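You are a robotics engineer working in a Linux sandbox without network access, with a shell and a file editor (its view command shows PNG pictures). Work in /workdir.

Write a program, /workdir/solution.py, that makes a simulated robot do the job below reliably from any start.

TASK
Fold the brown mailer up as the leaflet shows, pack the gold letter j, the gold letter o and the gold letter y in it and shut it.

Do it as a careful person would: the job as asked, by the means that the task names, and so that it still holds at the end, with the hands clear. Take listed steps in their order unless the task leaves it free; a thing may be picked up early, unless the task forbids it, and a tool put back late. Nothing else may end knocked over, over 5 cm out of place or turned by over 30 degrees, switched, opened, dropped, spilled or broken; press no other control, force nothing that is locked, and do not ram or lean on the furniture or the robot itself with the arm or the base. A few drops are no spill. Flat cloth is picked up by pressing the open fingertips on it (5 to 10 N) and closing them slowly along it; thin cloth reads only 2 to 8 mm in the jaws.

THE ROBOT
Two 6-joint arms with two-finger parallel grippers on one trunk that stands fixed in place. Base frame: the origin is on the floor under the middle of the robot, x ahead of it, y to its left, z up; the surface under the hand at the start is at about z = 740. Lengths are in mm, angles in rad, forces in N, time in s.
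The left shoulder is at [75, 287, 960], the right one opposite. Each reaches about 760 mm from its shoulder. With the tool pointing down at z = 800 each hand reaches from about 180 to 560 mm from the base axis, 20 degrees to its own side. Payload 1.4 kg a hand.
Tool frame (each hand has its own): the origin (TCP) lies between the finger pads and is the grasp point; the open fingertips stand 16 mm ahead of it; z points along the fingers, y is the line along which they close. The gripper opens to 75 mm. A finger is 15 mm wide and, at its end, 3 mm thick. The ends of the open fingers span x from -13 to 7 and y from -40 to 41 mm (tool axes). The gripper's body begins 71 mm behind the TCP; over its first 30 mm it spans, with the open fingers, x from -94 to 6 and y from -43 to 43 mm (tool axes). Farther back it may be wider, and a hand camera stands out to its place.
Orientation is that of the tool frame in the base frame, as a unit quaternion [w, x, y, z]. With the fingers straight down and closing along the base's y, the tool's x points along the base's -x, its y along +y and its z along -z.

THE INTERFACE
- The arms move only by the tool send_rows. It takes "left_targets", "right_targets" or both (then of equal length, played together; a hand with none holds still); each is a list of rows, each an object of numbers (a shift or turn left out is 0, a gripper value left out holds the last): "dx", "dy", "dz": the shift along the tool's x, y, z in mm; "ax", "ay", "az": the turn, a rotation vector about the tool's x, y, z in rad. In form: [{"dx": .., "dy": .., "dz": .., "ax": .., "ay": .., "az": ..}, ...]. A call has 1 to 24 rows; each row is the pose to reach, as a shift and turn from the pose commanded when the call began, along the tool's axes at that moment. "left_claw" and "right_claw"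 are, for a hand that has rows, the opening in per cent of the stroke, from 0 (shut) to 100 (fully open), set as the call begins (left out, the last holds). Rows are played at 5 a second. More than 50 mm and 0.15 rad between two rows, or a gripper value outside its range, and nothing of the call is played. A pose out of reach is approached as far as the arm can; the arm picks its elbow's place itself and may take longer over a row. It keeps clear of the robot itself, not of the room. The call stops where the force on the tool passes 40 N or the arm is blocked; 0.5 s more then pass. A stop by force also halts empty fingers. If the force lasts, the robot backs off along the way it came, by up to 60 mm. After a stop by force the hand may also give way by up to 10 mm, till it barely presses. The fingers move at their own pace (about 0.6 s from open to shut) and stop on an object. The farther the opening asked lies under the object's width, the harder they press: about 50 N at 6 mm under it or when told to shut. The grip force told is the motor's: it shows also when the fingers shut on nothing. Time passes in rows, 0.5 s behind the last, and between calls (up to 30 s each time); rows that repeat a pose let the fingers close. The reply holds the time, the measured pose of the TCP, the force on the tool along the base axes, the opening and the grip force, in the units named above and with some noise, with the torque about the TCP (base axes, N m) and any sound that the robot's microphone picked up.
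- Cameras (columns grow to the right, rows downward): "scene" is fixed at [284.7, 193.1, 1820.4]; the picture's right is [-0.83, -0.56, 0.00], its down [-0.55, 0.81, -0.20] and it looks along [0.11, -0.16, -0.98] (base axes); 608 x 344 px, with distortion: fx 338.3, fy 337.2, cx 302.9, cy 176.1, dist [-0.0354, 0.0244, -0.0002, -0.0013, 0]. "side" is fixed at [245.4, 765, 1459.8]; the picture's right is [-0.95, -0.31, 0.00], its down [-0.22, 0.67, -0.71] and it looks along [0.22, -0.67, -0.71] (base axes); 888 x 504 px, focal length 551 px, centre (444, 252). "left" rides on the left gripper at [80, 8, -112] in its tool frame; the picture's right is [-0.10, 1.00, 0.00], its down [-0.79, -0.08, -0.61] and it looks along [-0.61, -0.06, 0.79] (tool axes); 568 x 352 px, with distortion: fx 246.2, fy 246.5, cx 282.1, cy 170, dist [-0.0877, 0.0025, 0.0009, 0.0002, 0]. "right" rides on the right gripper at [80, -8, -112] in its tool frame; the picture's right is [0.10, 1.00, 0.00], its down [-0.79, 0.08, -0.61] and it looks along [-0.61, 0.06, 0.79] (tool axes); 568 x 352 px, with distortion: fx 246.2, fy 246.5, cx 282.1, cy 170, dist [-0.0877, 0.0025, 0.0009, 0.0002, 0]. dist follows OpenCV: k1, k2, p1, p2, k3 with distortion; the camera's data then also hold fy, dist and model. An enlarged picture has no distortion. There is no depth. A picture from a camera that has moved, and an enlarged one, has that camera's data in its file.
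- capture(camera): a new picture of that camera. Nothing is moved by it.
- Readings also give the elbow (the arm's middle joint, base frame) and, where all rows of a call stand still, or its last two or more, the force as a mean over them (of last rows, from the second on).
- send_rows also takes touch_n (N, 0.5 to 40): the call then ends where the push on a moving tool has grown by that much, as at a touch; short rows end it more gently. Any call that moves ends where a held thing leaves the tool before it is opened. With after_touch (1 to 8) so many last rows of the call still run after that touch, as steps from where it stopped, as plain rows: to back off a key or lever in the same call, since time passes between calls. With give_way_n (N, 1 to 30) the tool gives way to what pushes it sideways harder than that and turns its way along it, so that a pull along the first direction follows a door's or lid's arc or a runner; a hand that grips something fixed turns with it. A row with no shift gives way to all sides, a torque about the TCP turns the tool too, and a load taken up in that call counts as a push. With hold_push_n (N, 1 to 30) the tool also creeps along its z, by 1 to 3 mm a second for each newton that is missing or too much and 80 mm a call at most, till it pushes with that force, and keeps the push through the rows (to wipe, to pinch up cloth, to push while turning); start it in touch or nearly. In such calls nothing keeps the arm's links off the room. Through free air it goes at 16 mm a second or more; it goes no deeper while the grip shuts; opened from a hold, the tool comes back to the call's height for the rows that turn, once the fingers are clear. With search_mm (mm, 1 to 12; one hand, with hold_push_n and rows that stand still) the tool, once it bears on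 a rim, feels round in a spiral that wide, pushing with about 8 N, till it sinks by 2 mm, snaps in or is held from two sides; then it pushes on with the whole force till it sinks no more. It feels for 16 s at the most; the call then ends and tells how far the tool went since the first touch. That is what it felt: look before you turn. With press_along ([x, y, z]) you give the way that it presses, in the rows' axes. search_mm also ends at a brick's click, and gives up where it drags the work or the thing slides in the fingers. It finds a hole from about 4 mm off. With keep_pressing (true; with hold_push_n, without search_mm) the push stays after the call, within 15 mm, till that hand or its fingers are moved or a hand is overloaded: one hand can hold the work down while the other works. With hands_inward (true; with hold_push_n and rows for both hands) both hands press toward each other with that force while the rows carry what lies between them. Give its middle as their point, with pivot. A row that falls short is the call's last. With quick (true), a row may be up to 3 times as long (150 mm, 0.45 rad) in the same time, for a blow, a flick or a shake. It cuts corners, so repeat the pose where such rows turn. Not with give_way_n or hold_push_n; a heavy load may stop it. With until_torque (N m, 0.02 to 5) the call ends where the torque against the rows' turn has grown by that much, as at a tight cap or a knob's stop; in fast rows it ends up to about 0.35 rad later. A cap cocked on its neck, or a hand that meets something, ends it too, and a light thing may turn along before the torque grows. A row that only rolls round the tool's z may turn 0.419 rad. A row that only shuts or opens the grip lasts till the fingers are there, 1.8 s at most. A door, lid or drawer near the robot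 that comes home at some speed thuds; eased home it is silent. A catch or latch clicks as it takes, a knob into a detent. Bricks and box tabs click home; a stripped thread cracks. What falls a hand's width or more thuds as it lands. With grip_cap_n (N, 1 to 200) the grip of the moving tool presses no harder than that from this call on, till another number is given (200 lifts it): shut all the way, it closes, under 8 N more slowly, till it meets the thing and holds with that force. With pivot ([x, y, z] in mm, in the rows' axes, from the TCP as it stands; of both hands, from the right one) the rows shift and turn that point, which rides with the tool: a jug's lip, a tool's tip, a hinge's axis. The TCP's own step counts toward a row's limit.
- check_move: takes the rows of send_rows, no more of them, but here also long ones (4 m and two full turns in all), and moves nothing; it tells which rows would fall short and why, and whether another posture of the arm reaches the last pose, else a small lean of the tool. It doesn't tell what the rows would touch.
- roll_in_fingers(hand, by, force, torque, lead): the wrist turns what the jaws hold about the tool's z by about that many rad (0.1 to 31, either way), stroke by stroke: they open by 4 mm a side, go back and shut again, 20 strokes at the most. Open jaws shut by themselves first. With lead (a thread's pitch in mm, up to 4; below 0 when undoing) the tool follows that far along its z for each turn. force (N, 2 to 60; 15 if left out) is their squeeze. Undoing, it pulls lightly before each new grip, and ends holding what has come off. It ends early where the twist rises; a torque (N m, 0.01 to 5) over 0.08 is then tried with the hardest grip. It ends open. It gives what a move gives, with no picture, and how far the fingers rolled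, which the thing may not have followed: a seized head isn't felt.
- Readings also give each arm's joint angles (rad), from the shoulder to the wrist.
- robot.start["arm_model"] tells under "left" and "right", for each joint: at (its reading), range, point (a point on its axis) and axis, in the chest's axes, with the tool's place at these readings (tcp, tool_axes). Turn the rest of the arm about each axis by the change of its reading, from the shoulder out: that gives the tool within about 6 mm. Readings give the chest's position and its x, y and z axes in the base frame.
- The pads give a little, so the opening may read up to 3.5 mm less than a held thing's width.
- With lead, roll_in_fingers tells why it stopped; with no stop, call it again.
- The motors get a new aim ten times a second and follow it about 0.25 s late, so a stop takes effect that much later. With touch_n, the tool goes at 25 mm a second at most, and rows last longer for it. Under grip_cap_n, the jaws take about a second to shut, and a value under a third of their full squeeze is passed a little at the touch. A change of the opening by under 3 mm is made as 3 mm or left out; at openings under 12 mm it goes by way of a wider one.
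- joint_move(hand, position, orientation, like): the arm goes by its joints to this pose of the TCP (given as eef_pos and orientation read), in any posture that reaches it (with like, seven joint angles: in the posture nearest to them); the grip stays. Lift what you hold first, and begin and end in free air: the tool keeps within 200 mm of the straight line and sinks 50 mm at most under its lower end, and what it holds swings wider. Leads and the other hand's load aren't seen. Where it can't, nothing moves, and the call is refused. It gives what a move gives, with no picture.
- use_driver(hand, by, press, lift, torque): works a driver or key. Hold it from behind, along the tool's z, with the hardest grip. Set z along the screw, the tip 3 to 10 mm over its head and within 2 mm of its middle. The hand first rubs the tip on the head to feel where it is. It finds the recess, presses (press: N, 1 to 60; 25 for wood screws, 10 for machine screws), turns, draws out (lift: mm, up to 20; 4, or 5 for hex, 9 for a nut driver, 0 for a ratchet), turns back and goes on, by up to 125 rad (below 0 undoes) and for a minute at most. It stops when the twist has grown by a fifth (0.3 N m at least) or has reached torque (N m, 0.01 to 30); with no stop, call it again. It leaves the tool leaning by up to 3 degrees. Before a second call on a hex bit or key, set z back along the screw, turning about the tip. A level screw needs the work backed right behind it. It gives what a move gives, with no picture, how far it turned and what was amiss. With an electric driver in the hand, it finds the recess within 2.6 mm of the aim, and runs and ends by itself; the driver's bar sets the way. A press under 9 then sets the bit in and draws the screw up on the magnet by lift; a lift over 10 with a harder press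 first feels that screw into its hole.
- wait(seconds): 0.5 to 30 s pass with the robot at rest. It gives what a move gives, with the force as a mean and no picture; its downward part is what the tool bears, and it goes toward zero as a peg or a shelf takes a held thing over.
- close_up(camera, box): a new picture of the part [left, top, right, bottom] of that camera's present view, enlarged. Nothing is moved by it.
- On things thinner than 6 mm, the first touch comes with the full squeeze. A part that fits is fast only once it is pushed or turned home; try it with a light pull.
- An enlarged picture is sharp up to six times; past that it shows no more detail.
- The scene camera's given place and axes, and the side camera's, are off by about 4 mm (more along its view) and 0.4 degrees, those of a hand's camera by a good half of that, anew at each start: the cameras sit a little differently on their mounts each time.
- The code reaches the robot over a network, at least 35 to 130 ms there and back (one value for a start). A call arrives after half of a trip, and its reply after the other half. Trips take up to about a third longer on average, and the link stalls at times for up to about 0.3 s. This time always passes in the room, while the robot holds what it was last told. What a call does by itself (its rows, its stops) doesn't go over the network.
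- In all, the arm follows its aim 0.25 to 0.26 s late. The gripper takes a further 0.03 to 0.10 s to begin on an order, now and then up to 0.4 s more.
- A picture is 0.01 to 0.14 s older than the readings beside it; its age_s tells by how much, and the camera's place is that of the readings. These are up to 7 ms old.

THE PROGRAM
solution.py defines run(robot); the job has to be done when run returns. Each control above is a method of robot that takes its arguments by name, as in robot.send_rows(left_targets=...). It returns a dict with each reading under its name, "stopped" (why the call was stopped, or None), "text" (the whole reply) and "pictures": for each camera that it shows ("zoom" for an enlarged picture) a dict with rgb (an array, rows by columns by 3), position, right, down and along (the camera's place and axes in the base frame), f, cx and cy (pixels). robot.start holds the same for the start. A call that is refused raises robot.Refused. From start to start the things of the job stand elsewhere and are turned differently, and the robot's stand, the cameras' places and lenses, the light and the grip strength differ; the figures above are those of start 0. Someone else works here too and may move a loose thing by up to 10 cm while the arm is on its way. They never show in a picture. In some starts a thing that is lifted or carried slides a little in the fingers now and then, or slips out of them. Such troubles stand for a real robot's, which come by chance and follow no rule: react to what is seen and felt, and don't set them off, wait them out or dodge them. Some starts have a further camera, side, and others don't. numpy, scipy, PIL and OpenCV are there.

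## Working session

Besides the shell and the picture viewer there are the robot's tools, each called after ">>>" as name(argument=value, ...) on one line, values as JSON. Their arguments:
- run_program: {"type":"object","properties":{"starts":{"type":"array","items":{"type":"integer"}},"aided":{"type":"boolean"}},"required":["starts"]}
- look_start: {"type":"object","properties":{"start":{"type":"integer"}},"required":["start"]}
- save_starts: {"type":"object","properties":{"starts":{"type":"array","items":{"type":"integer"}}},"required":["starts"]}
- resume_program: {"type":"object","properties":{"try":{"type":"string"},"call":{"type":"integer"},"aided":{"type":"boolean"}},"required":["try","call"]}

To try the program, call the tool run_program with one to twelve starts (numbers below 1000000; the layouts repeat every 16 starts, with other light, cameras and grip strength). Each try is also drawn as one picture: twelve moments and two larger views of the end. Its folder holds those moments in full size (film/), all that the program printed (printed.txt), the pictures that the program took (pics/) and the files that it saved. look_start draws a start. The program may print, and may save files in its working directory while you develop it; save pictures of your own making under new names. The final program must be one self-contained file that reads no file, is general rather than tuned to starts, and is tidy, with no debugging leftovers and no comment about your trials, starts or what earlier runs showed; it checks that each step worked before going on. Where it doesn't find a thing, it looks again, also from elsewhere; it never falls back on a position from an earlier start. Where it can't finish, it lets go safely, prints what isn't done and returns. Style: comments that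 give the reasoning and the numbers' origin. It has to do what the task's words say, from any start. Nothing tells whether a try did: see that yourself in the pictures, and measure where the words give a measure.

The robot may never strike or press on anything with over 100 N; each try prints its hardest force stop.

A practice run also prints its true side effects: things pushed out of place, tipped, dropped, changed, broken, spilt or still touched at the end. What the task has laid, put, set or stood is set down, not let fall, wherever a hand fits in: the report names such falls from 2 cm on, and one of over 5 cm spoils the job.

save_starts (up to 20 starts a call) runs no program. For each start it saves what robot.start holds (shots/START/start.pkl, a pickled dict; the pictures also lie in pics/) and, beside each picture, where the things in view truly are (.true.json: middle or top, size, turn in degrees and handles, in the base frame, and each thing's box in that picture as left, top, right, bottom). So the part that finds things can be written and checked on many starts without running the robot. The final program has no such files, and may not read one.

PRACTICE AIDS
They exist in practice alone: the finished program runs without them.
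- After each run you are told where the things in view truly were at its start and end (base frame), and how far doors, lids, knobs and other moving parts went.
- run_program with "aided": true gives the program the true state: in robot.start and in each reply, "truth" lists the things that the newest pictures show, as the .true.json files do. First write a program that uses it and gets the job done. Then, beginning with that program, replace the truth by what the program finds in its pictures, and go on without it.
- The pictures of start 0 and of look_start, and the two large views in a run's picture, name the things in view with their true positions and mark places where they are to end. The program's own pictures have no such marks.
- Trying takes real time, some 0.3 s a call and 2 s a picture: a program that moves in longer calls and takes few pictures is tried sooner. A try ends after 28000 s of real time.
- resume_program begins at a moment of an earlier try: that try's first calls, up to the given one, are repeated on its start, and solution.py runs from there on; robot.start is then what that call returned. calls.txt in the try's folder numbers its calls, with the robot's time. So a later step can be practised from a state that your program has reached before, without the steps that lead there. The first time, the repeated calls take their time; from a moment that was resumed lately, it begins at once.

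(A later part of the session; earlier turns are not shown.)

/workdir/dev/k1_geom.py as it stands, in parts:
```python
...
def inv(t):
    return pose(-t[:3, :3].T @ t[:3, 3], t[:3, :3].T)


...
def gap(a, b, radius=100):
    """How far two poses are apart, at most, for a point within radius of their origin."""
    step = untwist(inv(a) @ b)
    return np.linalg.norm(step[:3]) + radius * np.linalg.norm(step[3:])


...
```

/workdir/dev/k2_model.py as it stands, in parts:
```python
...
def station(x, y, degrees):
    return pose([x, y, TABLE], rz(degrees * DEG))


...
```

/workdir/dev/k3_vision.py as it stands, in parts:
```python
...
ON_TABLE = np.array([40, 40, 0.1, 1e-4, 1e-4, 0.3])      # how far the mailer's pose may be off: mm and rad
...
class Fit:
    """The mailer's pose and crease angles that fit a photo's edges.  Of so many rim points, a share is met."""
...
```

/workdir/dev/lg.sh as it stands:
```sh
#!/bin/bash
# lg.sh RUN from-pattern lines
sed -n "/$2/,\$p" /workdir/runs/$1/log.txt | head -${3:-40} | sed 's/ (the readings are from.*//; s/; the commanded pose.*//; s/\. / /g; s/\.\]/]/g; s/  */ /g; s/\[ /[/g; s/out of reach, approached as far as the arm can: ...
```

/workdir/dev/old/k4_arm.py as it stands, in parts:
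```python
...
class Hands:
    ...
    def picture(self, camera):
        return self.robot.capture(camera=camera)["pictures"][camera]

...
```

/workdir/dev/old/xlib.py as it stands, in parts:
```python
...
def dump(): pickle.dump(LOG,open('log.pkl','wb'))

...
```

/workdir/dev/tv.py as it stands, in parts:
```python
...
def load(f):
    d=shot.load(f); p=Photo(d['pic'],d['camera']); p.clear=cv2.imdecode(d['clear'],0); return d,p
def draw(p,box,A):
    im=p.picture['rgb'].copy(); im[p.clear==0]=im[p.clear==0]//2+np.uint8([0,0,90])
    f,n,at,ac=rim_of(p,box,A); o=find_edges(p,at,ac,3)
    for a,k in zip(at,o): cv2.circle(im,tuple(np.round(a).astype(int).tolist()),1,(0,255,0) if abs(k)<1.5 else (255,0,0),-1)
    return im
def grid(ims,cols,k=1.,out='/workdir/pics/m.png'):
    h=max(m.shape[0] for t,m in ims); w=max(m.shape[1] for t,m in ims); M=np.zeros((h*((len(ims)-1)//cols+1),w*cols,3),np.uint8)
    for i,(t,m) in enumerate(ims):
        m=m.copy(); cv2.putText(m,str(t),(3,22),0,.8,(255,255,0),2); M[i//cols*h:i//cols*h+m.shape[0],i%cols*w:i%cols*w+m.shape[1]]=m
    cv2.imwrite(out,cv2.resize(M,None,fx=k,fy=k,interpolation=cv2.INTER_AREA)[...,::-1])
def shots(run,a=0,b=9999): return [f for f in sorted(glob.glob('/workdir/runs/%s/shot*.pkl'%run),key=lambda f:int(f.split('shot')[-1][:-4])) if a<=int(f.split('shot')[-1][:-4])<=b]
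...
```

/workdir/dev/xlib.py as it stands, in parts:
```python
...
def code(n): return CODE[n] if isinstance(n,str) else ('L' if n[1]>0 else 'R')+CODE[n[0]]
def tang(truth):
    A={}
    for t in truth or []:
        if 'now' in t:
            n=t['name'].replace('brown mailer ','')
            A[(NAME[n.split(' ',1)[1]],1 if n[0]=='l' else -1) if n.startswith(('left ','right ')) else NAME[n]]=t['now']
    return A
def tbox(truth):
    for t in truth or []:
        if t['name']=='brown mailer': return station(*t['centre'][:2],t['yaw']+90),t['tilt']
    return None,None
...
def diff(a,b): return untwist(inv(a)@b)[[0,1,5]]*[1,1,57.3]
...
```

```bash
cd /workdir; dev/lg.sh 055_start111 "kept build_right_wall" 110 165 | head -84 | tail -76
```

```text
521 seen b 0.86 [418 -265 -126] e[-3 -3 4] t 0.87 [427 -269 -126] e[6 -7 4] 
524 * stops so far: 1, the hardest at 40 N | stopped in row 3 (right hand): the force on the tool passed its limit at 40 N
524 !! retreat Setback('stopped in row 3 (right hand): the force on the tool passed its limit at 40 N
529 survey [378 148 -2] 
535 inside j 0.91 [-10 -44 2] e[1 0 0] {'j': [-11.0, -44.0, 3.0], 'o': [57.0, -409.0, 9.0], 'y': [-13.0, -356.0, 9.0]}
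539 letters y 0.96 [349 -206 -130] e[-3 1 0] o 0.96 [417 -262 -130] e[-4 0 0] 
542 letters y 0.96 [349 -206 -130] e[-3 1 0] o 0.96 [417 -262 -132] e[-4 0 -2] 
542 plan o 3.5 slot 0 w45 lean 25 r [-185 -696 243] F [-0 0 -0] w 75.1 
545 seen b 0.86 [420 -264 -130] e[-1 -2 0] t 0.87 [425 -271 -130] e[4 -9 0] 
549 grip o r [56 -408 13] F [-1 -0 0] w 41.6 
555 down o r [-18 7 12] F [1 1 -0] w 24.7 
557 plan y 2.2 slot 54 w15 lean 25 r [-22 4 106] F [-3 -6 -2] w 55.6 
560 seen b 0.91 [352 -207 -130] e[0 0 0] t 0.93 [361 -214 -130] e[9 -7 0] 
564 grip y r [-32 -345 13] F [-0 1 2] w 13.1 
570 down y r [7 57 11] F [0 1 0] w 8.3 
575 survey [378 146 -2] 
580 inside y 0.95 [29 57 -92] e[1 -2 -1] o 0.91 [-16 7 108] e[0 -1 181] j 0.88 [-14 -46 -0] e[0 -2 -1] {'j': [-13.0, -44.0, 3.0], 'o': [-16.0, 8.0, 3.0], 'y': [27.0,
581 == kept pack_letters t=1064 box[380 146 -2] t0 Lt=85 Lfe=90 Lo=90 Li=95 Lbe=90
585 lid held l [62 52 182] F [1 1 2] w 2.5 box[379 146 -2] t0 Tk=-0 Lid=1
589 wing 80 r [32 -108 142] F [5 -1 -0] w 0.0 box[373 147 -3] t0 Rw=56 Lid=-0
590 wing over r [55 -43 138] F [-1 -1 0] w 0.0 box[388 146 -1] t0 Rw=166 Lid=2
599 look moved [8.6 -1 0.2] err [-0.3 -0.4 0.4] share 0.97 233
602 lid held r [61 -53 182] F [1 -0 0] w 2.3 box[388 146 -1] t0 Tk=-0 Lid=0
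605 * left hand  (row 2: joint 4 at its end (1 is at the shoulder); short by 6.0 mm and 0.035 rad) | stops so far: 1, the hardest at 40 N
607 wing 80 l [30 110 144] F [2 4 -1] w 0.0 box[383 144 1] t0 Lw=54 Lid=-0
608 wing over l [55 44 134] F [-2 1 -0] w 0.0 box[396 145 -2] t0 Lw=168 Lid=1
616 look moved [7.3 -1 -0.5] err [-0.6 -0.4 -0.2] share 0.98 227
616 survey [395 144 -2] Lw=88/86 Rw=86/nan
616 == kept fold_wings t=1144 box[395 145 -2] t0 Lt=85 Lfe=90 Lw=86 Lo=90 Li=95
621 lid held r [62 -54 183] F [0 0 0] w 2.5 box[396 145 -2] t0 Tk=-0 Lid=0
626 tuck r [27 -56 193] F [-1 -1 9] w 2.3 box[392 143 0] t3 Tk=95 Lid=7
632 survey [393 143 -1] Tk=46/nan
632 == kept fold_tuck t=1179 box[393 144 -1] t0 Lt=85 Lw=86 Lfe=90 Lo=90 Li=95
638 follow [-1 -1 -0] l [46 -7 223] F [1 0 1] w 56.2 box[393 144 -1] t0 Tk=59 Lid=5
639 follow [-2 -1 -0] l [30 -7 206] F [-1 1 2] w 56.2 box[393 144 -1] t0 Tk=73 Lid=10
640 follow [-2 -2 -1] l [24 -5 190] F [-2 0 3] w 56.2 box[393 144 -1] t0 Tk=88 Lid=14
641 follow [-1 -3 -2] l [26 -6 177] F [-3 2 4] w 56.2 box[393 144 -1] t0 Tk=104 Lid=15
642 follow [-1 -3 -3] l [30 -6 168] F [-1 -0 4] w 56.3 box[393 144 -1] t0 Tk=114 Lid=10
643 follow [-3 -2 -2] l [26 -7 164] F [-0 0 3] w 43.7 box[393 144 -1] t0 Tk=122 Lid=8
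644 follow [-5 -1 -1] l [10 -8 154] F [1 0 4] w 43.6 box[393 144 -1] t0 Tk=123 Lid=20
645 follow [-6 -1 1] l [-7 -7 141] F [2 -0 2] w 43.7 box[393 144 -1] t0 Tk=123 Lid=33
646 follow [-3 -1 1] l [-26 -7 127] F [1 0 2] w 43.7 box[385 145 -1] t0 Tk=122 Lid=44
647 follow [1 -1 1] l [-32 -6 113] F [0 0 4] w 43.7 box[385 145 -1] t0 Tk=122 Lid=54
648 follow [3 -1 1] l [-34 -6 103] F [-0 -0 3] w 43.7 box[388 145 -1] t0 Tk=121 Lid=62
649 follow [4 -2 3] l [-34 -6 95] F [-2 0 3] w 43.7 box[390 145 -1] t0 Tk=120 Lid=66
650 follow [5 -2 5] l [-34 -6 94] F [-1 1 2] w 43.7 box[390 145 -1] t0 Tk=120 Lid=67
651 follow [7 -4 6] l [-42 -5 98] F [0 -0 2] w 49.0 box[388 145 -1] t0 Tk=105 Lid=68
652 follow [12 -6 7] l [-58 -4 103] F [-1 -0 0] w 70.0 box[383 145 -1] t0 Tk=104 Lid=70
653 follow [14 -8 8] l [-60 -4 96] F [-1 0 3] w 69.8 box[383 145 -1] t0 Tk=100 Lid=78
654 follow [14 -8 7] l [-61 -5 86] F [-0 1 2] w 69.8 box[383 145 -1] t0 Tk=93 Lid=86
655 follow [14 -9 8] l [-62 -5 79] F [-0 0 10] w 69.8 box[383 145 -1] t0 Lid=91 Tk=88
657 off l [-64 -3 157] F [-0 1 -0] w 69.8 box[383 145 -1] t0 Lid=91 Tk=88
659 look moved [-10.7 1.1 -0.4] err [-1 -0.8 -0.7] share 0.97 285
659 survey [382 145 -2] Lid=65/nan Tk=105/nan
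664 lid angle 66 66 0.98 92 l [-221 389 242] F [-0 -2 0] w 74.9 
669 follow [1 -2 5] l [42 -5 216] F [-0 1 0] w 56.0 box[383 145 -1] t0 Lid=91 Tk=88
670 follow [1 -3 6] l [28 -5 206] F [0 0 1] w 56.0 box[383 145 -1] t0 Lid=91 Tk=88
671 follow [-1 -3 8] l [26 -6 186] F [-1 1 -0] w 56.0 box[383 145 -1] t0 Lid=91 Tk=88
672 follow [-5 -1 8] l [32 -9 175] F [-2 1 -0] w 56.0 box[383 145 -1] t0 Lid=91 Tk=88
673 follow [-10 -0 8] l [36 -8 167] F [0 0 1] w 56.0 box[383 145 -1] t0 Lid=91 Tk=88
674 follow [-5 -1 8] l [17 -6 165] F [0 -1 1] w 43.9 box[383 145 -1] t0 Lid=91 Tk=88
675 follow [0 -2 9] l [0 -5 155] F [1 -0 0] w 43.9 box[383 145 -1] t0 Lid=91 Tk=88
676 follow [5 -3 10] l [-15 -5 141] F [1 0 -0] w 43.9 box[383 145 -1] t0 Lid=91 Tk=88
677 follow [10 -4 12] l [-27 -5 124] F [1 -1 0] w 43.9 box[383 145 -1] t0 Lid=91 Tk=88
678 follow [13 -7 14] l [-33 -3 109] F [1 -0 -1] w 43.9 box[383 145 -1] t0 Lid=91 Tk=88
679 follow [13 -7 14] l [-32 -6 102] F [2 -1 0] w 43.9 box[383 145 -1] t0 Lid=91 Tk=88
680 follow [13 -8 14] l [-34 -5 96] F [1 0 2] w 43.9 box[383 145 -1] t0 Lid=91 Tk=88
681 follow [14 -8 14] l [-35 -6 94] F [-0 1 1] w 43.9 box[383 145 -1] t0 Lid=91 Tk=88
682 follow [14 -9 14] l [-48 -5 96] F [-1 1 -1] w 49.0 box[383 145 -1] t0 Lid=91 Tk=88
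683 follow [14 -9 12] l [-62 -6 107] F [-0 1 0] w 69.8 box[383 145 -1] t0 Lid=91 Tk=88
684 follow [14 -8 12] l [-63 -7 97] F [-1 0 0] w 69.8 box[383 145 -1] t0 Lid=91 Tk=88
685 follow [14 -8 11] l [-60 -7 87] F [0 -1 0] w 69.8 box[383 145 -1] t0 Tk=88 Lid=91
686 follow [14 -9 12] l [-63 -5 79] F [-1 -1 7] w 69.8 box[383 145 -1] t0 Tk=88 Lid=91
688 off l [-64 -3 159] F [1 -0 1] w 69.8 box[383 145 -1] t0 Lid=91 Tk=88
690 survey [383 145 -2] Lid=65/nan Tk=104/nan
695 lid angle 66 66 1.00 85 l [-221 389 241] F [-0 -1 -1] w 74.9 
```

```bash
cd /workdir; grep -nE "^ *(39[1-6]) " runs/055_start108/calls.txt | cut -c1-300; grep -nE "^ *(52[2-5]) " runs/055_start111/calls.txt | cut -c1-300; grep -E "^(395|397) " runs/055_start108/log.txt | cut -c1-400; grep -E "^(524) " runs/055_start111/log.txt | cut -c1-400;  ls runs/055_start111 | grep -v shot; cat dev/k5_letters.py
```

```text
391:391 719.7 s send_rows
392:392 721.0 s send_rows
393:393 722.2 s send_rows
394:394 724.2 s send_rows
395:395 724.8 s send_rows
396:396 726.2 s send_rows
522:522 945.5 s send_rows
523:523 946.9 s send_rows
524:524 948.1 s send_rows
525:525 948.8 s send_rows
395  * stops so far: 1, the hardest at 40 N | stopped in row 1 (right hand): the force on the tool passed its limit at 40 N (the readings are from after the stop); the commanded pose is now the measured one
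397 !! retreat Setback('stopped in row 1 (right hand): the force on the tool passed its limit at 40 N (the readings are from after the stop); the commanded pose is now the measured one') ['pack_letters', 'pack', 'go', 'move'] box[381. 148.  -0.] t0 Rbe=90 Ro=90 Ri=90 Rt=90 Rfe=90 B=89 F=89
524  * stops so far: 1, the hardest at 40 N | stopped in row 3 (right hand): the force on the tool passed its limit at 40 N (the readings are from after the stop); the commanded pose is now the measured one
524 !! retreat Setback('stopped in row 3 (right hand): the force on the tool passed its limit at 40 N (the readings are from after the stop); the commanded pose is now the measured one') ['pack_letters', 'pack', 'reach', 'follow'] box[379. 148.  -2.] t0 Ro=90 Rbe=90 Rt=90 Ri=89 Rfe=90 Lt=85 Lfe=90 B=89
build_left_wall_376.pkl
build_right_wall_496.pkl
cal_54.pkl
calls.txt
crease_flaps_205.pkl
film
film.png
fold_tuck_632.pkl
fold_wings_616.pkl
log.txt
pack_letters_581.pkl
pics
printed.txt
solution.py
stand_ears_177.pkl
stand_first_ear_77.pkl
from k4_arm import *  # DEV

# --------------------------------------------------------------------------
# The letters: flat prisms whose strokes have round ends.  Their centre lines
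# were measured on enlarged pictures; a letter's frame lies on its underside.
# --------------------------------------------------------------------------

LETTER_THICK, STROKE = 16.0, 7.7


def centre_line(corners):
    return np.concatenate([np.linspace(a, b, int(np.hypot(*np.subtract(a, b)) / 1.2) + 2)
                           for a, b in zip(corners, corners[1:])])


LETTERS = {
    "j": centre_line([(14.3, 20.8), (14.3, -8), (12, -15), (7, -19.5), (0, -20.8), (-7, -19.5), (-12, -15), (-14.3, -9)]),
    "o": centre_line([(14.8 * np.cos(a), 20.8 * np.sin(a)) for a in np.linspace(0, 2 * np.pi, 25)]),
    "y": centre_line([(0, -20.8), (0, -0.5), (14.8, 20.8), (0, -0.5), (-14.8, 20.8)]),
}
PAD = np.array([-3.5, 0, 8.5])         # middle of the part of a finger that meets a letter (tool axes)


class Letter:
    def __init__(self, name, line, place, score=0.0):
        self.name, self.line, self.place, self.score = name, line, place, score

    def points(self, place=None):
        return apply(self.place if place is None else place, np.pad(self.line[::3], ((0, 0), (0, 1))))


def search_letter(photo, guess, radius, turn):
    """Where, within radius and turn (degrees) of the guess, gold best fills the letter's shape and leaves a border
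    of 5 mm free.  A perfect match scores 1.  Only what is gold from underside to top is the letter's footprint."""
    def search(place, radius, step, turns):
        grid = level_grid(place[:3, 3], radius + 36, step)
        gold = np.min([sample(photo.gold, photo.pixels(grid + [0, 0, z])) for z in (0, 8, LETTER_THICK)], 0)
        for heading in heading_of(place) + turns:
            off = cKDTree(guess.line).query((level_grid(0, 36, step) @ rz(heading * DEG))[..., :2])[0] - STROKE
            shape = np.clip(-off / step, -1, 1) * (off < 5)
            scores = cv2.matchTemplate(gold.astype(np.float32), shape.astype(np.float32), cv2.TM_CCORR)
            _, score, _, cell = cv2.minMaxLoc(scores)
            at = place[:3, 3] + [*(np.array(cell) - len(scores) // 2) * step, 0]
            yield Letter(guess.name, guess.line, pose(at, rz(heading * DEG)), score / shape[shape > 0].sum())

    rough = max(search(guess.place, radius, 2, np.arange(-turn, turn + 1, 12)), key=lambda letter: letter.score)
    return max(search(rough.place, 4, 0.75, np.arange(-10, 11, 2)), key=lambda letter: letter.score)


def read_letters(views, radius, least):
    """The letters that are seen near some spots.  views: (photo, spot).  The best matches take their places first,
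    since a j also fits much of an o.  A j may lie on its face."""
    shapes = [*LETTERS.items(), ("j", LETTERS["j"] * [-1, 1])]
    matches = [search_letter(photo, Letter(name, line, pose(spot)), radius, 180)
               for photo, spot in views for name, line in shapes]
    found = {}
    for letter in sorted(matches, key=lambda letter: -letter.score):
        if letter.score > least and all(gap(letter.place, other.place, 0) > 20 for other in found.values()):
            found.setdefault(letter.name, letter)
    return found


def letter_grips(letter):
    """(cost, frame, width) of grips from outside; the jaws close along the frame's y.
    A grip is good if the pads meet square faces, also when they are 4 mm off."""
    grips = []
    for turn in range(0, 180, 15):
        along, across = (letter.line @ rz(turn * DEG)[:2, :2]).T

        def contacts(at):
            past_pad = np.maximum(np.abs(along - at) - 10, 0)
            bulge = np.where(past_pad < STROKE, np.sqrt(np.abs(STROKE ** 2 - past_pad ** 2)), -np.inf)
            low, high = np.argmin(across - bulge), np.argmax(across + bulge)
            return across[low] - bulge[low], across[high] + bulge[high], max(past_pad[[low, high]]) / STROKE

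        found = []
        for at in np.arange(along.min() + 2, along.max() - 1, 2.0):
            low, high, slant = np.array([contacts(at + off) for off in (0, -4, 4)]).T
            if slant[0] < 0.3 and slant.max() < 0.6 and np.ptp(high - low) < 5:
                width = high[0] - low[0]
                frame = pose(matrix=rz(turn * DEG)) @ pose([at, (low[0] + high[0]) / 2, 0])
                found.append((2 * slant.mean() + abs(at) / 60 + max(width - 45, 0) / 25, frame, width))
        for narrow in (True, False):
            grips += sorted((g for g in found if (g[2] < 30) == narrow), key=lambda g: g[0])[:1]
    return grips


def wall_clearance(points):
    """Least distance of points (mailer's frame; last but one axis) to the standing walls, lid and wings."""
    points = np.abs(points) * [0, 1, 0] + points * [1, 0, 1]
    slabs = (([-63, 0, 0], [-60, 100, 78]), ([-63, 90, 0], [63, 100, 78]), ([60, 0, 0], [63, 90, 266]),
             ([60, 0, 78], [63, WING_END, 192]))
    return np.min([np.linalg.norm(np.maximum(np.maximum(low - points, points - high), 0), axis=-1).min(-1)
                   for low, high in slabs], 0)


def gap_to(points, others):
    """Least level distance from points (last but one axis) to the strokes of other letters."""
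    if not others:
        return np.full(points.shape[:-2], 50.0)
    distance = cKDTree(np.concatenate(others)[:, :2]).query(points[..., :2])[0]
    return distance.min(-1) - STROKE


def pad_at(frame, lean, height=LETTER_THICK / 2 + 2):
    axes = attitude(0, lean)
    return frame @ pose([0, 0, height] - axes @ PAD, axes)


def backed_off(tool, distance):
    return tool @ pose([0, 0, -distance])


def pick_choices(arm, letter, box, others):
    """(cost, frame on the letter, width, lean) of the ways in which the arm can take a letter, best first."""
    choices = []
    for cost, grip, width in letter_grips(letter):
        points = hand_points(min(width + 22, 75))
        for frame in (grip, grip @ pose(matrix=rz(np.pi))):
            for lean in (5, 15, 25, 33, 40, 46):
                tool = pad_at(letter.place @ frame, lean)
                if inverse(arm.side, tool)[1] < 0:
                    continue
                room = min(arm.margin(t) for t in (tool, backed_off(tool, 95)))
                placed = apply(tool, points)
                free = min(gap_to(placed[placed[:, 2] < letter.place[2, 3] + LETTER_THICK + 3], others),
                           *(wall_clearance(apply(inv(box) @ backed_off(tool, d), points)) - 6 for d in (0, 50, 95)))
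                if room > 0.02 and free > 2:
                    choices.append((cost + abs(lean - 25) / 30 + max(0.15 - room, 0) * 10 + max(8 - free, 0) / 4,
                                    frame, width, lean))
    return sorted(choices, key=lambda choice: choice[0])


def place_choice(arm, letter, frame, width, lean, box, slot, packed):
    """(cost, tool, the letter's pose) in the mailer's frame for setting a held letter down near v = slot.
    It stays 12 mm off the walls, where wings and tuck come down.  The fingers are thick at their roots,
    so near a side wall they have to lean toward it; the letter then settles by up to a centimetre."""
    spots = np.array([(u, v, CARD) for u in range(-36, 37, 6) for v in slot + np.arange(-32, 33, 4)])
    points = hand_points(width + 10)
    held = inv(pad_at(frame, lean))
    rim = np.concatenate([letter.points(held @ pose(STROKE * rz(a)[:, 0])) for a in np.arange(6) * np.pi / 3])
    best = (np.inf, None, None)
    for heading in range(-105, 106, 15):
        lying = pose(matrix=rz(heading * DEG)) @ inv(frame)
        strokes = letter.points(lying) + spots[:, None]
        inside = np.min([strokes[..., 0] + 60, 66 - strokes[..., 0], 90 - np.abs(strokes[..., 1])], 0).min(1) - STROKE
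        cost = (np.maximum(13 - inside, 0) / 2 + np.maximum(5 - gap_to(strokes, packed) + STROKE, 0) / 3
                + ((lying[1, 3] + spots[:, 1] - slot) / 7) ** 2)
        good = np.argsort(cost)[:50]
        for tilt, bank in itertools.product((0, -8, 8, -16, 16), (0, 9, 17, 25) if slot else (0, -9, 9)):
            axes = attitude(heading, lean + tilt, bank * np.sign(slot + 1))
            tool = pose(-axes @ PAD, axes)
            tool[2, 3] -= apply(tool, np.r_[rim, points[:12]])[:, 2].min()
            slanted = (tilt ** 2 + bank ** 2) / 20 ** 2
            if cost[good[0]] + slanted > best[0] or inverse(arm.side, box @ shifted(tool, [0, slot, 0]))[1] < -0.2:
                continue
            hand = apply(tool, points) + spots[good, None]
            low = hand[:, hand[0, :, 2] < CARD + LETTER_THICK + 3]
            total = (cost[good] + slanted + np.maximum(14 - wall_clearance(hand), 0) ** 2 / 16
                     + np.maximum(3 - gap_to(low, packed), 0) / 3)
            for k in np.argsort(total)[:8]:
                if total[k] >= best[0]:
                    break
                there = shifted(tool, spots[good[k]])
                room = min(inverse(arm.side, box @ shifted(there, [0, 0, z]))[1] for z in (0, 100))
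                price = total[k] + max(0.2 - room, 0) * 12
                if room > 0.08 and price < best[0]:
                    best = (price, there, shifted(lying, spots[good[k]]))
    return best
```

```bash
cd /workdir/dev; cat tv.py; cat cv.py; ls ../runs/055_start111/shot6[56]*
```

```text
from xlib import *; import glob, shot
def load(f):
    d=shot.load(f); p=Photo(d['pic'],d['camera']); p.clear=cv2.imdecode(d['clear'],0); return d,p
def draw(p,box,A):
    im=p.picture['rgb'].copy(); im[p.clear==0]=im[p.clear==0]//2+np.uint8([0,0,90])
    f,n,at,ac=rim_of(p,box,A); o=find_edges(p,at,ac,3)
    for a,k in zip(at,o): cv2.circle(im,tuple(np.round(a).astype(int).tolist()),1,(0,255,0) if abs(k)<1.5 else (255,0,0),-1)
    return im
def grid(ims,cols,k=1.,out='/workdir/pics/m.png'):
    h=max(m.shape[0] for t,m in ims); w=max(m.shape[1] for t,m in ims); M=np.zeros((h*((len(ims)-1)//cols+1),w*cols,3),np.uint8)
    for i,(t,m) in enumerate(ims):
        m=m.copy(); cv2.putText(m,str(t),(3,22),0,.8,(255,255,0),2); M[i//cols*h:i//cols*h+m.shape[0],i%cols*w:i%cols*w+m.shape[1]]=m
    cv2.imwrite(out,cv2.resize(M,None,fx=k,fy=k,interpolation=cv2.INTER_AREA)[...,::-1])
def shots(run,a=0,b=9999): return [f for f in sorted(glob.glob('/workdir/runs/%s/shot*.pkl'%run),key=lambda f:int(f.split('shot')[-1][:-4])) if a<=int(f.split('shot')[-1][:-4])<=b]
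if __name__=='__main__':
    L=[load(f) for f in shots(sys.argv[1],int(sys.argv[2]),int(sys.argv[3]))]
    grid([(d['call'],p.picture['rgb']) for d,p in L],int(sys.argv[4]),float(sys.argv[5]))
from tv import *
ims=[]
for run,calls in (('049_start105',(12,18,21)),('049_start102',(12,15,27))):
    for c in calls:
        d,p=load('/workdir/runs/%s/shot%03d.pkl'%(run,c))
        fit=max((Fit(p,g,{},IN_HAND,reaches=(25,15,8,4,3)) for g in (d['box'],search_mailer(p,d['box'],{},60,range(-12,13,3)))),key=lambda f:f.share)
        ims.append(('%s %d %.2f'%(run[-3:],c,fit.share),draw(p,fit.box,{})))
grid(ims,3,0.9)
../runs/055_start111/shot659.pkl
../runs/055_start111/shot663.pkl
../runs/055_start111/shot666.pkl
```

```bash
cd /workdir/dev; cat > t1.py <<'E'
from tv import *
ims=[]
for c in (659,663):
    d,p=load('/workdir/runs/055_start111/shot%03d.pkl'%c)
    for lid,tk in((66,105),(91,88)):
        A={**d['angles'],'lid':lid,'tuck':tk}
        ims.append(('%d lid %d'%(c,lid),draw(p,d['box'] if c==663 else d['G']@station(383,145,-1)@inv(d['G'])@np.eye(4) if 0 else (d['box'] if c==663 else station(382,145,-2)),A)))
    print(d['angles'],p.picture['rgb'].shape)
grid(ims,2,0.9)
E
python3 t1.py
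```

```text
{('back ear', 1): 90, ('inner', 1): 90, ('inner', -1): 90, ('back ear', -1): 90, ('front ear', -1): 90, ('front ear', 1): 90, ('outer', 1): 90, ('rim', 1): 90, ('outer', -1): 90, ('rim', -1): 90, 'front': 88, 'back': 90, ('wing', -1): np.float64(85.6589527643975), ('wing', 1): np.float64(88.0), 'tuck': 105, 'lid': 67} (346, 608, 3)
{('back ear', 1): 90, ('inner', 1): 90, ('inner', -1): 90, ('back ear', -1): 90, ('front ear', -1): 90, ('front ear', 1): 90, ('outer', 1): 90, ('rim', 1): 90, ('outer', -1): 90, ('rim', -1): 90, 'front': 88, 'back': 90, ('wing', -1): np.float64(85.6589527643975), ('wing', 1): np.float64(88.0), 'tuck': np.float64(104.50024859549696), 'lid': np.float64(65.1408050798382)} (352, 568, 3)
```

View /workdir/pics/m.png

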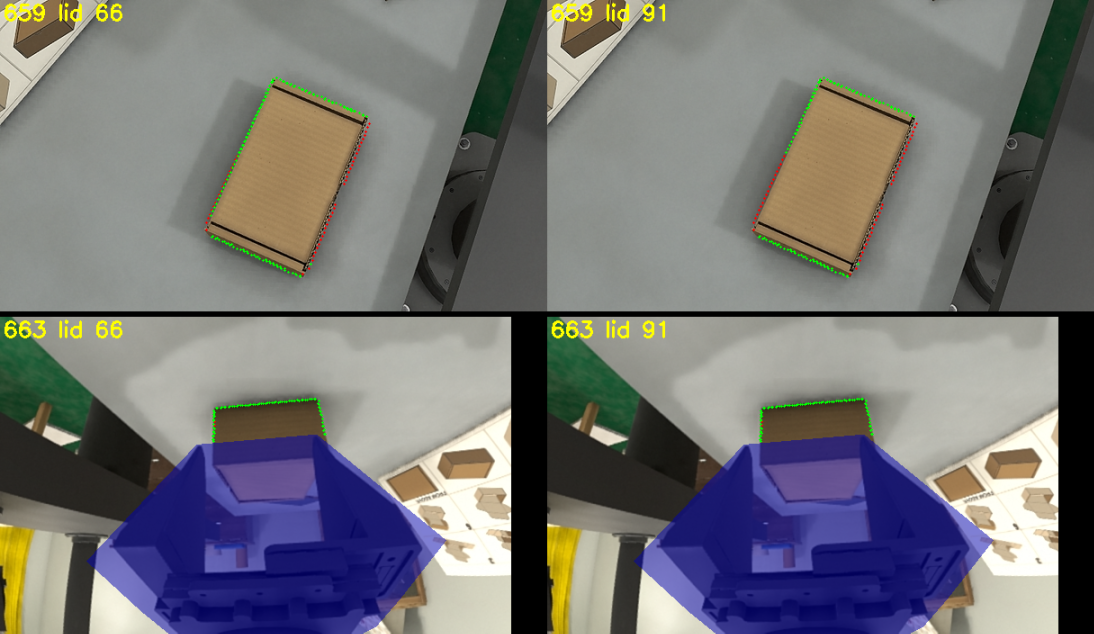

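```bash
cd /workdir; dev/lg.sh 055_start108 "kept fold_tuck" 22 135; for s in 121 122; do echo == $s; grep -vE "travel" runs/055_start$s/log.txt | sed 's/\. / /g; s/  */ /g' | cut -c1-110 | head -34; done
```

```text
518 == kept fold_tuck t=992 box[392 146 -1] t0 Lt=85 Lfe=90 Lw=85 Lo=90 Li=95
525 follow [3 -1 4] l [43 -7 215] F [2 -0 0] w 55.9 box[406 122 -2] t0 Tk=48 Lid=-0
526 follow [0 -2 2] l [32 -6 209] F [-0 -0 0] w 55.9 box[406 122 -2] t0 Tk=48 Lid=1
527 follow [-10 -1 -7] l [36 -7 200] F [-2 1 4] w 55.9 box[406 122 -2] t0 Tk=58 Lid=2
528 follow [-14 0 -14] l [52 -9 195] F [-1 1 10] w 55.9 box[406 122 -2] t6 Tk=80 Lid=2
529 follow [-14 2 -14] l [76 -9 189] F [1 2 12] w 56.2 box[408 121 -2] t15 Tk=93 Lid=5
530 follow [-14 4 -14] l [80 -9 191] F [3 1 14] w 44.8 box[409 121 -2] t18 Tk=90 Lid=5
531 follow [-14 6 -14] l [61 -10 188] F [1 2 13] w 44.8 box[407 121 -2] t13 Tk=93 Lid=6
532 follow [-14 8 -14] l [40 -9 181] F [0 1 14] w 44.8 box[406 121 -2] t6 Tk=99 Lid=6
533 follow [-14 9 -14] l [23 -10 172] F [-2 2 13] w 44.8 box[405 121 -2] t0 Tk=105 Lid=6
534 follow [-14 12 -14] l [13 -10 163] F [-2 2 14] w 45.2 box[405 121 -2] t0 Tk=108 Lid=12
535 follow [-14 14 -14] l [5 -10 156] F [-3 1 13] w 45.2 box[406 120 -2] t0 Tk=108 Lid=17
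536 follow [-6 3 -7] l [-42 7 89] F [-2 1 3] w 43.3 box[446 123 -4] t0 Tk=68 Lid=61
537 follow [11 -6 12] l [-55 5 73] F [-1 2 1] w 43.3 box[447 123 -4] t0 Tk=62 Lid=27
538 follow [14 -8 14] l [-52 -4 94] F [-1 0 0] w 49.0 box[447 123 -4] t0 Tk=62 Lid=27
539 follow [14 -7 12] l [-65 -8 107] F [-2 1 0] w 70.3 box[449 123 -4] t0 Tk=62 Lid=27
540 follow [14 -7 11] l [-64 -7 98] F [-1 1 0] w 70.3 box[458 123 -4] t0 Tk=65 Lid=27
541 follow [14 -6 10] l [-61 -7 86] F [3 -2 0] w 70.3 box[463 122 -3] t0 Tk=62 Lid=27
542 follow [14 -10 14] l [-72 0 69] F [0 -0 -1] w 70.3 box[463 122 -3] t0 Tk=62 Lid=27
544 off l [-75 0 149] F [-0 -0 -2] w 70.3 box[463 122 -3] t0 Tk=62 Lid=27
548 look moved [71.2 -22.5 -1.4] err [-0.9 0.1 -0 ] share 0.99 168
548 survey [462 122 -3] Lid=30/nan Tk=68/nan
== 121
4 frame [-1.4 -5.1 -0.3]
4 look moved [-120.8 -2.5 -16.3] err [ 0 -0 -0.] share 0.92 329
9 sighting left 0.98 110 [-22.1 4 -1.5 0.8 -1.6 -4.6]
12 sighting left 0.20 6 [ 8.4 11.4 0.7 -1.1 1.8 -1 ]
15 sighting left 0.00 0 [0 0 0 0 0 0.]
18 sighting left 0.96 127 [ 8.5 5 -5.9 -0.1 0.9 -0.2]
21 sighting left 0.00 0 [0 0 0 0 0 0.]
24 sighting left 1.00 128 [ 2.8 -0.3 0.6 -0.2 0.2 0.1]
27 sighting left 0.79 135 [-0.6 -1.9 1.1 -0.1 0.2 -0.3]
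29 survey [279 47 -16.] 
34 sighting left 0.94 105 [-1.5 1 1.3 0.3 0 -0.1]
37 sighting left 0.17 10 [ 2.7 10 -2.3 3.7 -6.5 -1.9]
40 sighting left 0.00 0 [0 0 0 0 0 0.]
43 sighting left 0.97 127 [ 4.9 3.6 -5.5 -0.3 0.5 0.1]
46 sighting left 0.00 0 [0 0 0 0 0 0.]
49 sighting left 1.00 128 [ 3.6 0.7 0.1 -0.1 0.1 0.1]
52 sighting left 0.81 133 [-1 -1.7 1 -0.1 0.3 -0.3]
54 survey [279 47 -16.] 
59 sighting left 0.93 105 [-1.1 1.7 1.1 0.3 0 0.1]
62 sighting left 0.20 6 [ 3.4 9.2 -0.7 -1.8 1.2 -0.8]
65 sighting left 0.00 0 [0 0 0 0 0 0.]
68 sighting left 0.97 127 [ 4.7 3.7 -5.5 -0.3 0.5 0 ]
71 sighting left 0.00 0 [0 0 0 0 0 0.]
74 sighting left 1.00 127 [ 3.5 0.6 0.3 -0.1 0.2 0.1]
77 sighting left 0.81 135 [-1.4 -2.1 0.8 -0.1 0.4 -0.4]
79 survey [279 47 -16.] 
79 !! retreat Unfinished("the left hand's camera does not make out the blank") ['locate'] box[279 47 -16.] t0 
79 STOPPED Unfinished("the left hand's camera does not make out the blank")
== 122
4 frame [-8.6 3.2 -0.2]
4 look moved [-50.9 11 7.8] err [-0 0 0.] share 1.00 326
9 sighting left 0.99 110 [-4.7 -6.2 0.1 0.5 1.2 -0.2]
12 sighting left 1.00 129 [ 6.2 1.8 -0.7 -0.1 0.3 0.2]
15 sighting left 1.00 60 [ 0.4 -0.4 -2.5 -0.1 0.4 0.1]
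18 sighting left 0.84 134 [-0 0.3 0.2 -0.1 0.1 -0.2]
21 sighting left 1.00 98 [-1 0.4 -0.8 0.2 -0.1 -0.2]
24 sighting left 0.95 114 [-0.3 -1.7 -0.2 0.3 0.1 -0.2]
27 sighting left 0.99 124 [ 1.3 0.3 -0.5 -0.2 0.2 0.1]
29 survey [349 61 8.] 
34 sighting right 0.98 133 [ 9.2 -3.1 0.8 -0.2 0.1 -2.2]
37 sighting right 0.00 0 [0 0 0 0 0 0.]
40 sighting right 1.00 139 [ 7 0.8 -1 0 0.1 -0 ]
43 sighting right 0.30 9 [-0 -1.5 1.2 -0.3 -0.1 -0.1]
46 sighting right 0.00 0 [0 0 0 0 0 0.]
49 sighting right 1.00 126 [-1.1 -2.1 -0.7 0.3 -0.4 -0.1]
52 sighting right 0.82 154 [ 1.3 2 1.1 0.1 -0.4 -0.1]
54 survey [349 61 8.] 
59 sighting right 0.99 138 [ 0.3 -0.3 0.2 0.1 0.1 -0.1]
62 sighting right 0.00 0 [0 0 0 0 0 0.]
65 sighting right 1.00 140 [ 5.6 1.5 -0.8 -0.1 0.2 0 ]
68 sighting right 0.27 8 [-0 -0.7 0.5 -0.1 0 0 ]
71 sighting right 0.00 0 [0 0 0 0 0 0.]
74 sighting right 1.00 126 [-1 -0.1 -0 0.4 -0.4 -0 ]
77 sighting right 0.86 134 [ 1.5 1.5 1.7 0.3 -0.5 -0.1]
79 survey [349 61 8.] 
84 sighting right 0.99 138 [-2.4 0.8 0.3 -0.2 0.1 -0.1]
87 sighting right 0.00 0 [0 0 0 0 0 0.]
90 sighting right 1.00 142 [ 6.6 1 -0.5 0 0.1 -0.1]
93 sighting right 0.27 8 [ 0.2 -1.3 1 -0.3 -0 -0 ]
96 sighting right 0.00 0 [0 0 0 0 0 0.]
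99 sighting right 1.00 125 [-0.9 -1.5 -0.6 0.4 -0.4 -0 ]
102 sighting right 0.87 135 [ 2.4 1 1.2 0.2 -0.4 -0 ]
104 survey [349 61 8.] 
```

```bash
cd /workdir; dev/lg.sh 055_start118 "kept stand_first" 22 175; echo; dev/lg.sh 055_start112 "kept stand_first" 26 150;  echo; dev/lg.sh 055_start114 "kept cal" 14 150; grep -E "^28[0-3]" runs/055_start108/log.txt | cut -c1-200
```

```text
77 == kept stand_first_ear t=138 box[315 121 -13] t0 
86 look moved [-2.2 -3.3 -0.6] err [0.5 0.1 -0.7] share 0.99 222
95 raised l [-18 203 28] F [0 -1 23] w 67.1 Li=47
101 look moved [1.2 -4.2 0.2] err [0.6 -0.3 -0.5] share 1.00 277
108 raised l [-2 -205 27] F [-0 1 20] w 64.4 Ri=47
113 look moved [-0.2 4.4 -0.7] err [0.5 -0.9 -0.1] share 1.00 215
120 raised l [96 -111 22] F [0 1 18] w 49.8 Rbe=52
130 * left hand  (row 3: the arm would meet the robot's body; short by 4.0 mm and 0.017 rad)
131 * left hand  (row 1: the arm would meet the robot's body; short by 13.0 mm and 0.017 rad)
132 * left hand  (row 1: the arm would meet the robot's body; short by 12.0 mm and 0.017 rad)
133 * left hand  (row 1: the arm would meet the robot's body; short by 12.0 mm and 0.017 rad)
134 * left hand  (row 1: the arm would meet the robot's body; short by 7.0 mm and 0.052 rad)
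135 * left hand  (row 1: the arm would meet the robot's body; short by 13.0 mm and 0.122 rad)
135 !! retreat Setback("a pose was out of the left arm's reach") ['stand_ears', 'straddle', 'go', 'move'] box[353 203 -1] t0 Ri=17 Rbe=20 Lbe=89
141 look moved [2.6 6.4 -1.3] err [0.2 -0.5 -0.7] share 1.00 336
141 survey [354 206 -2] Lbe=90/89 Rbe=21/nan Rfe=0/nan Lfe=-1/0
150 raised l [96 -112 21] F [1 -0 18] w 51.6 Rbe=52
159 * left hand  (row 3: the arm would meet the robot's body; short by 6.0 mm and 0.017 rad)
160 * left hand  (row 1: the arm would meet the robot's body; short by 14.0 mm and 0.035 rad)
161 * left hand  (row 1: the arm would meet the robot's body; short by 14.0 mm and 0.035 rad)
162 * left hand  (row 1: the arm would meet the robot's body; short by 12.0 mm and 0.035 rad)
163 * left hand  (row 1: the arm would meet the robot's body; short by 5.0 mm and 0.052 rad)

77 == kept stand_first_ear t=139 box[361 186 -4] t0 
86 look moved [1.1 -8.2 -0.9] err [0.1 -0.3 0 ] share 0.98 254
95 raised l [-13 204 31] F [0 1 19] w 64.2 Li=47
107 raised l [-12 -193 3] F [1 -3 6] w 0.0 Ri=-0
112 look moved [11.2 68.9 -4.7] err [0.7 -0.3 -0.2] share 1.00 324
112 !! retreat Setback('the mailer has been moved') ['stand_ears', 'straddle', 'approach'] box[375 261 -5] t0 Lbe=89
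117 survey [376 260 -5] Lbe=93/89 Rbe=-1/nan Rfe=-1/nan Lfe=3/0
125 look moved [1.5 9.4 -0.4] err [0.6 0.3 -0.5] share 0.98 263
134 raised l [5 -205 32] F [-0 1 17] w 61.9 Ri=47
145 raised l [96 -112 26] F [0 0 19] w 47.9 Rbe=52
156 raised l [-85 -113 27] F [1 0 20] w 49.4 Rfe=52
161 look moved [-4.3 1.7 -0.4] err [0.1 -0.2 -0.6] share 0.99 287
168 raised l [-85 109 25] F [-1 0 19] w 50.2 Lfe=52
175 look moved [-0.3 -3.1 1.2] err [0.8 0.7 -0.5] share 1.00 242
181 over l [-85 54 11] F [1 1 7] w 0.0 Lfe=172
194 over r [-86 -54 11] F [-1 -5 3] w 0.0 Rfe=172
200 over r [91 -53 12] F [-2 -3 2] w 0.0 Rbe=172
206 survey [356 209 1] Lbe=93/89 Rbe=91/nan Rfe=91/nan Lfe=88/90
206 == kept stand_ears t=380 box[355 210 1] t0 Li=18 Lfe=90 Lbe=89
216 flap up l [1 62 126] F [-1 2 0] w 0.0 box[355 210 1] t0 Li=31 Lt=7 Lo=93
229 flap up r [0 -146 123] F [-2 -3 0] w 0.0 box[355 210 1] t0 Ri=37 Rt=9 Ro=50
234 survey [356 209 1] Lo=44/42 Ro=24/nan
234 == kept crease_flaps t=443 box[355 210 1] t0 Li=20 Lfe=90 Lo=42 Lbe=89
249 wall 0+48 lean 4 l [-84 95 53] F [-3 1 4] w 2.3 box[388 189 21] t0 Lfe=91 F=48
250 seen 48 l [-86 95 53] F [-3 1 4] w 2.3 
259 wall 18+48 lean 11 l [-64 95 51] F [-2 1 4] w 2.3 box[388 189 20] t0 Lfe=91 F=67

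104 == kept cal t=183 box[340 113 22] t0 
115 raised l [94 103 1] F [0 -1 10] w 0.0 Lbe=0
125 raised l [95 101 1] F [-2 -0 14] w 0.0 Lbe=0
135 raised l [95 108 6] F [-0 1 13] w 13.3 Lbe=0
137 !! retreat Setback("a panel's end slips from the finger") ['stand_first_ear', 'straddle'] box[340 113 22] t0 
146 survey [340 114 22] Lbe=-2/0
158 raised l [94 112 23] F [-2 2 20] w 48.2 Lbe=51
165 over l [88 54 9] F [-2 3 5] w 0.0 Lbe=172
170 survey [340 114 22] Lbe=91/90
170 == kept stand_first_ear t=324 box[340 114 22] t0 Lbe=90
188 raised l [-13 202 25] F [-0 -0 17] w 68.6 Li=47
200 raised l [4 -204 29] F [-0 4 22] w 62.4 Ri=47
211 raised l [94 -101 2] F [0 -0 11] w 0.0 Rbe=0
221 raised l [96 -115 25] F [1 -2 18] w 45.5 Rbe=51
281 helper off l [ 38. 199. 159.] F [ 1. -1. -1.] w 30.4 box[389. 189.  23.] t0 B=92 F=90 Lid=-2
283  look moved [ 0.1 32.1  0.1] err [ 0.4 37.8 -0.1] share 0.95 348
283 !! retreat Setback('the mailer has been moved') ['build_left_wall', 'roll_in', 'roll_flap', 'approach'] box[389. 189.  23.] t0 Rbe=92 Rfe=89 Ro=17 B=92 F=90 Li=19 Ri=19
```

```bash
cd /workdir/dev; ls ../runs/055_start108/shot28* ../runs/055_start113/shot2[78]*; cat > t1.py <<'E'
from tv import *
ims=[]
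for run,c in (('055_start108',283),('055_start113',279),('055_start113',287),('055_start111',275)):
    d,p=load('/workdir/runs/%s/shot%03d.pkl'%(run,c))
    b=d['G']@tbox(d['truth'])[0]
    ims.append(('%s %d'%(run[-3:],c),draw(p,b,d['angles'])))
    print({code(n):round(a) for n,a in d['angles'].items()},{code(n):round(a) for n,a in tang(d['truth']).items()})
grid(ims,2,1)
E
python3 t1.py
```

```text
../runs/055_start108/shot283.pkl
../runs/055_start113/shot275.pkl
../runs/055_start113/shot279.pkl
../runs/055_start113/shot287.pkl
{'Lbe': 91, 'Li': 22, 'Ri': 22, 'Rbe': 89, 'Rfe': 101, 'Lfe': 90, 'Lo': 42, 'Lt': 1, 'Ro': 18, 'Rt': 1, 'F': 90, 'B': 90} {'Rbe': 92, 'Rfe': 89, 'Rw': -1, 'Ro': 17, 'B': 92, 'F': 90, 'Lid': -2, 'Rt': 1, 'Li': 19, 'Ri': 19, 'Lt': 1}
{'Lbe': 89, 'Li': 22, 'Ri': 22, 'Rbe': 84, 'Rfe': 87, 'Lfe': 90, 'Lo': 44, 'Lt': 1, 'Ro': 22, 'Rt': 1, 'F': 90, 'B': 93} {'Lbe': 90, 'Lo': 40, 'Lfe': 89, 'Rfe': 86, 'Rbe': 82, 'Lt': 1, 'Rw': 0, 'Lw': 0, 'Li': 20, 'B': 92, 'Ro': 1}
{'Lbe': 89, 'Li': 22, 'Ri': 22, 'Rbe': 84, 'Rfe': 87, 'Lfe': 90, 'Lo': 44, 'Lt': 1, 'Ro': 22, 'Rt': 1, 'F': 90, 'B': 90} {'Rbe': 82, 'Rfe': 84, 'Rw': -2, 'Ro': 6, 'B': 92, 'Lid': -1, 'F': 88, 'Rt': 1, 'Li': 20, 'Ri': 19, 'Lt': 1}
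{'Lbe': 97, 'Li': 22, 'Ri': 22, 'Rbe': 90, 'Rfe': 90, 'Lfe': 89, 'Lo': 42, 'Lt': 1, 'Ro': 23, 'Rt': 1, 'F': 90, 'B': 93} {'Lbe': 89, 'Lo': 39, 'Lfe': 89, 'Rfe': 88, 'Rbe': 89, 'Lt': 1, 'Rw': 0, 'Lw': 1, 'Ro': 16, 'Li': 19, 'B': 91}
```

View /workdir/pics/m.png

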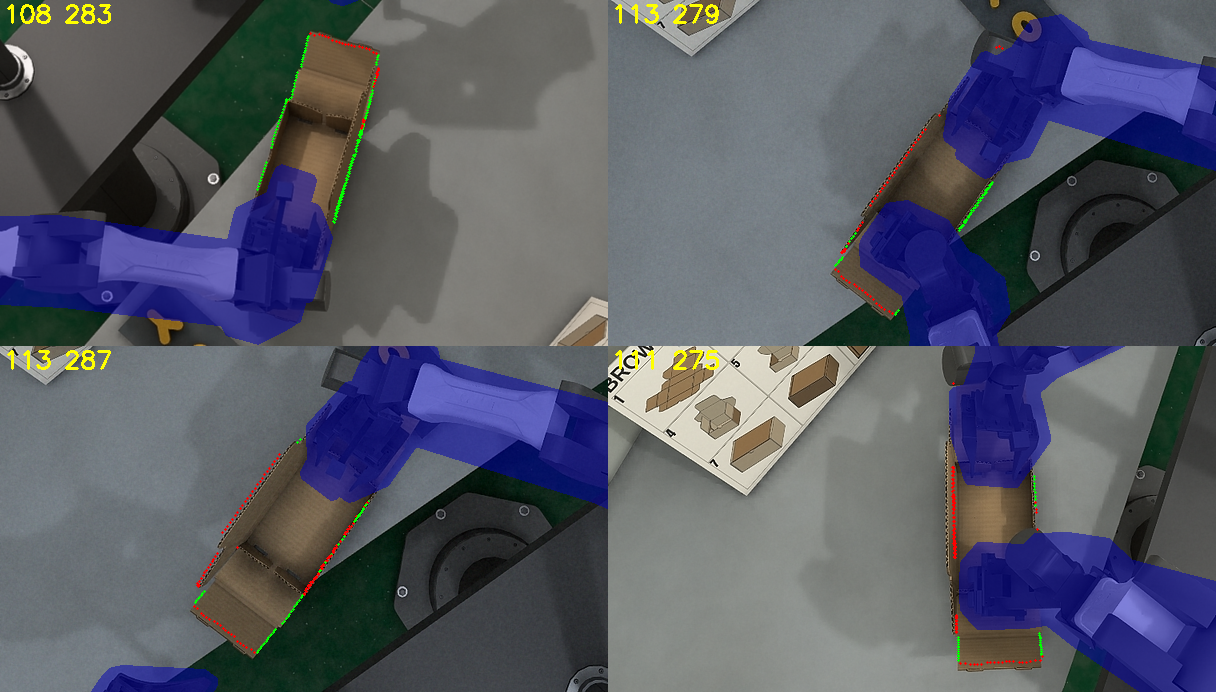

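```bash
cd /workdir/dev
cat > t2.py <<'E'
from tv import *
import multiprocessing as mp
def one(f):
    d,p=load(f)
    if d['kind']!='zoom' or d['G'] is None or d['stage'] in('','pack_letters'): return None
    b,t=tbox(d['truth'])
    if b is None or t>1: return None
    b=d['G']@b; A=d['angles']
    if gap(b,d['box'])>25: return None
    T=tang(d['truth'])
    if any(abs(T[n]-A.get(n,0))>15 for n in T): return None
    play=dict.fromkeys(("lid","tuck",("wing",1),("wing",-1)),3) if A.get("back",0)>45 else {}
    play={**play,**{n:1.2 if n in d['locked'] else 6 for n in A}}
    out=[]
    for sp in (ON_TABLE,np.array([3,3,.1,1e-4,1e-4,.03]),np.array([1.5,1.5,.1,1e-4,1e-4,.02])):
        fit=Fit(p,d['box'],A,sp,play); out.append(np.r_[diff(b,fit.box),fit.share])
    return f,d['stage'],diff(b,d['box']),out
if __name__=='__main__':
    F=[f for r in (108,109,111,113,110) for f in shots('055_start%d'%r,190,640)]
    R=[r for r in mp.Pool(2).map(one,F) if r]
    pickle.dump(R,open('/tmp/R.pkl','wb'))
    E=np.array([r[3] for r in R]); print(len(R),'rms',np.sqrt((E[...,:3]**2).mean(0)).round(2).tolist())
    for f,s,b,o in R:
        if max(np.abs(x[:2]).max() for x in o)>3.2 or min(x[3] for x in o)<.8: print(f[-16:-4],s[:12],b.round(),*[x.round(2) for x in o])
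E
time python3 t2.py 2>&1 | sed 's/  */ /g; s/\[ /[/g' | head -40
```

```text
168 rms [[0.67, 4.38, 0.44], [0.67, 1.96, 0.44], [0.69, 1.95, 0.44]]
t108/shot275 build_left_w [-0. -0. -0.] [0.2 3.6 -0.2 1. ] [0.2 2.5 -0.2 1. ] [0.2 0.7 -0.2 1. ]
t108/shot283 build_left_w [0. 6. -0.] [0.4 37.8 -0.1 0.9] [0.5 4.8 -0.1 1. ] [0.5 5.4 -0.1 1. ]
t108/shot321 build_left_w [-0. 3. -0.] [0.1 14.9 -0.2 1. ] [0.3 5.2 -0.1 1. ] [0.2 2.8 -0.1 1. ]
t108/shot345 build_left_w [-2. -5. 3.] [-0. -12.3 -0.8 1. ] [-0.1 -10.1 -0.8 1. ] [-0. -7.5 -0.7 1. ]
t108/shot348 build_right_ [-0. -18. -1.] [0. -7.7 -0.8 1. ] [0.1 -12.7 -0.9 1. ] [0.1 -15.8 -0.9 1. ]
t108/shot355 build_right_ [-4. -6. -1.] [-0.1 -3.3 0. 1. ] [-0.1 -3.6 -0. 1. ] [-0.1 -4.4 -0. 1. ]
t109/shot443 build_left_w [3. -2. -1.] [0.1 7.7 0.3 0.9] [0.2 -2.9 0.1 0.9] [0.3 -2.5 0.1 0.9]
t109/shot459 build_left_w [8. 7. 3.] [0.6 7.7 -0.4 0.4] [0.5 9.3 -0.3 0.4] [0.8 7.4 -0.4 0.4]
t109/shot488 build_left_w [3. -3. -2.] [0.7 14.7 -0.3 0.4] [0.7 3.5 -0.5 0.4] [0.8 -2.4 -0.5 0.3]
t109/shot498 build_left_w [4. -3. -2.] [0.1 -8.2 -0. 0.9] [0.1 -3. 0. 0.9] [0.2 -2.8 -0. 0.9]
t109/shot506 build_left_w [1. -6. -1.] [-0.9 24.3 -0.9 0.9] [-1.4 6.1 -0.8 1. ] [-1.4 -5.7 -0.8 0.7]
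t111/shot275 build_left_w [1. -3. -2.] [-1.5 4.9 -0.9 0.9] [-1.5 2.3 -0.9 1. ] [-1.6 -1.2 -0.9 0.9]
t113/shot365 build_left_w [0. -6. 0.] [0.7 -1.8 0.4 1. ] [0.7 -2.6 0.4 1. ] [0.6 -3.9 0.4 1. ]
t110/shot289 build_left_w [-1. -2. 1.] [1.2 -12.8 0.5 0.9] [0.9 -2.8 0.5 0.9] [0.3 -2.8 0.4 0.9]
t110/shot297 build_left_w [0. -6. 0.] [0.5 2.1 0.3 1. ] [0.7 -2.7 0.4 1. ] [0.9 -5.4 0.4 1. ]
real	1m9.934s
user	2m3.252s
sys	0m0.999s
```

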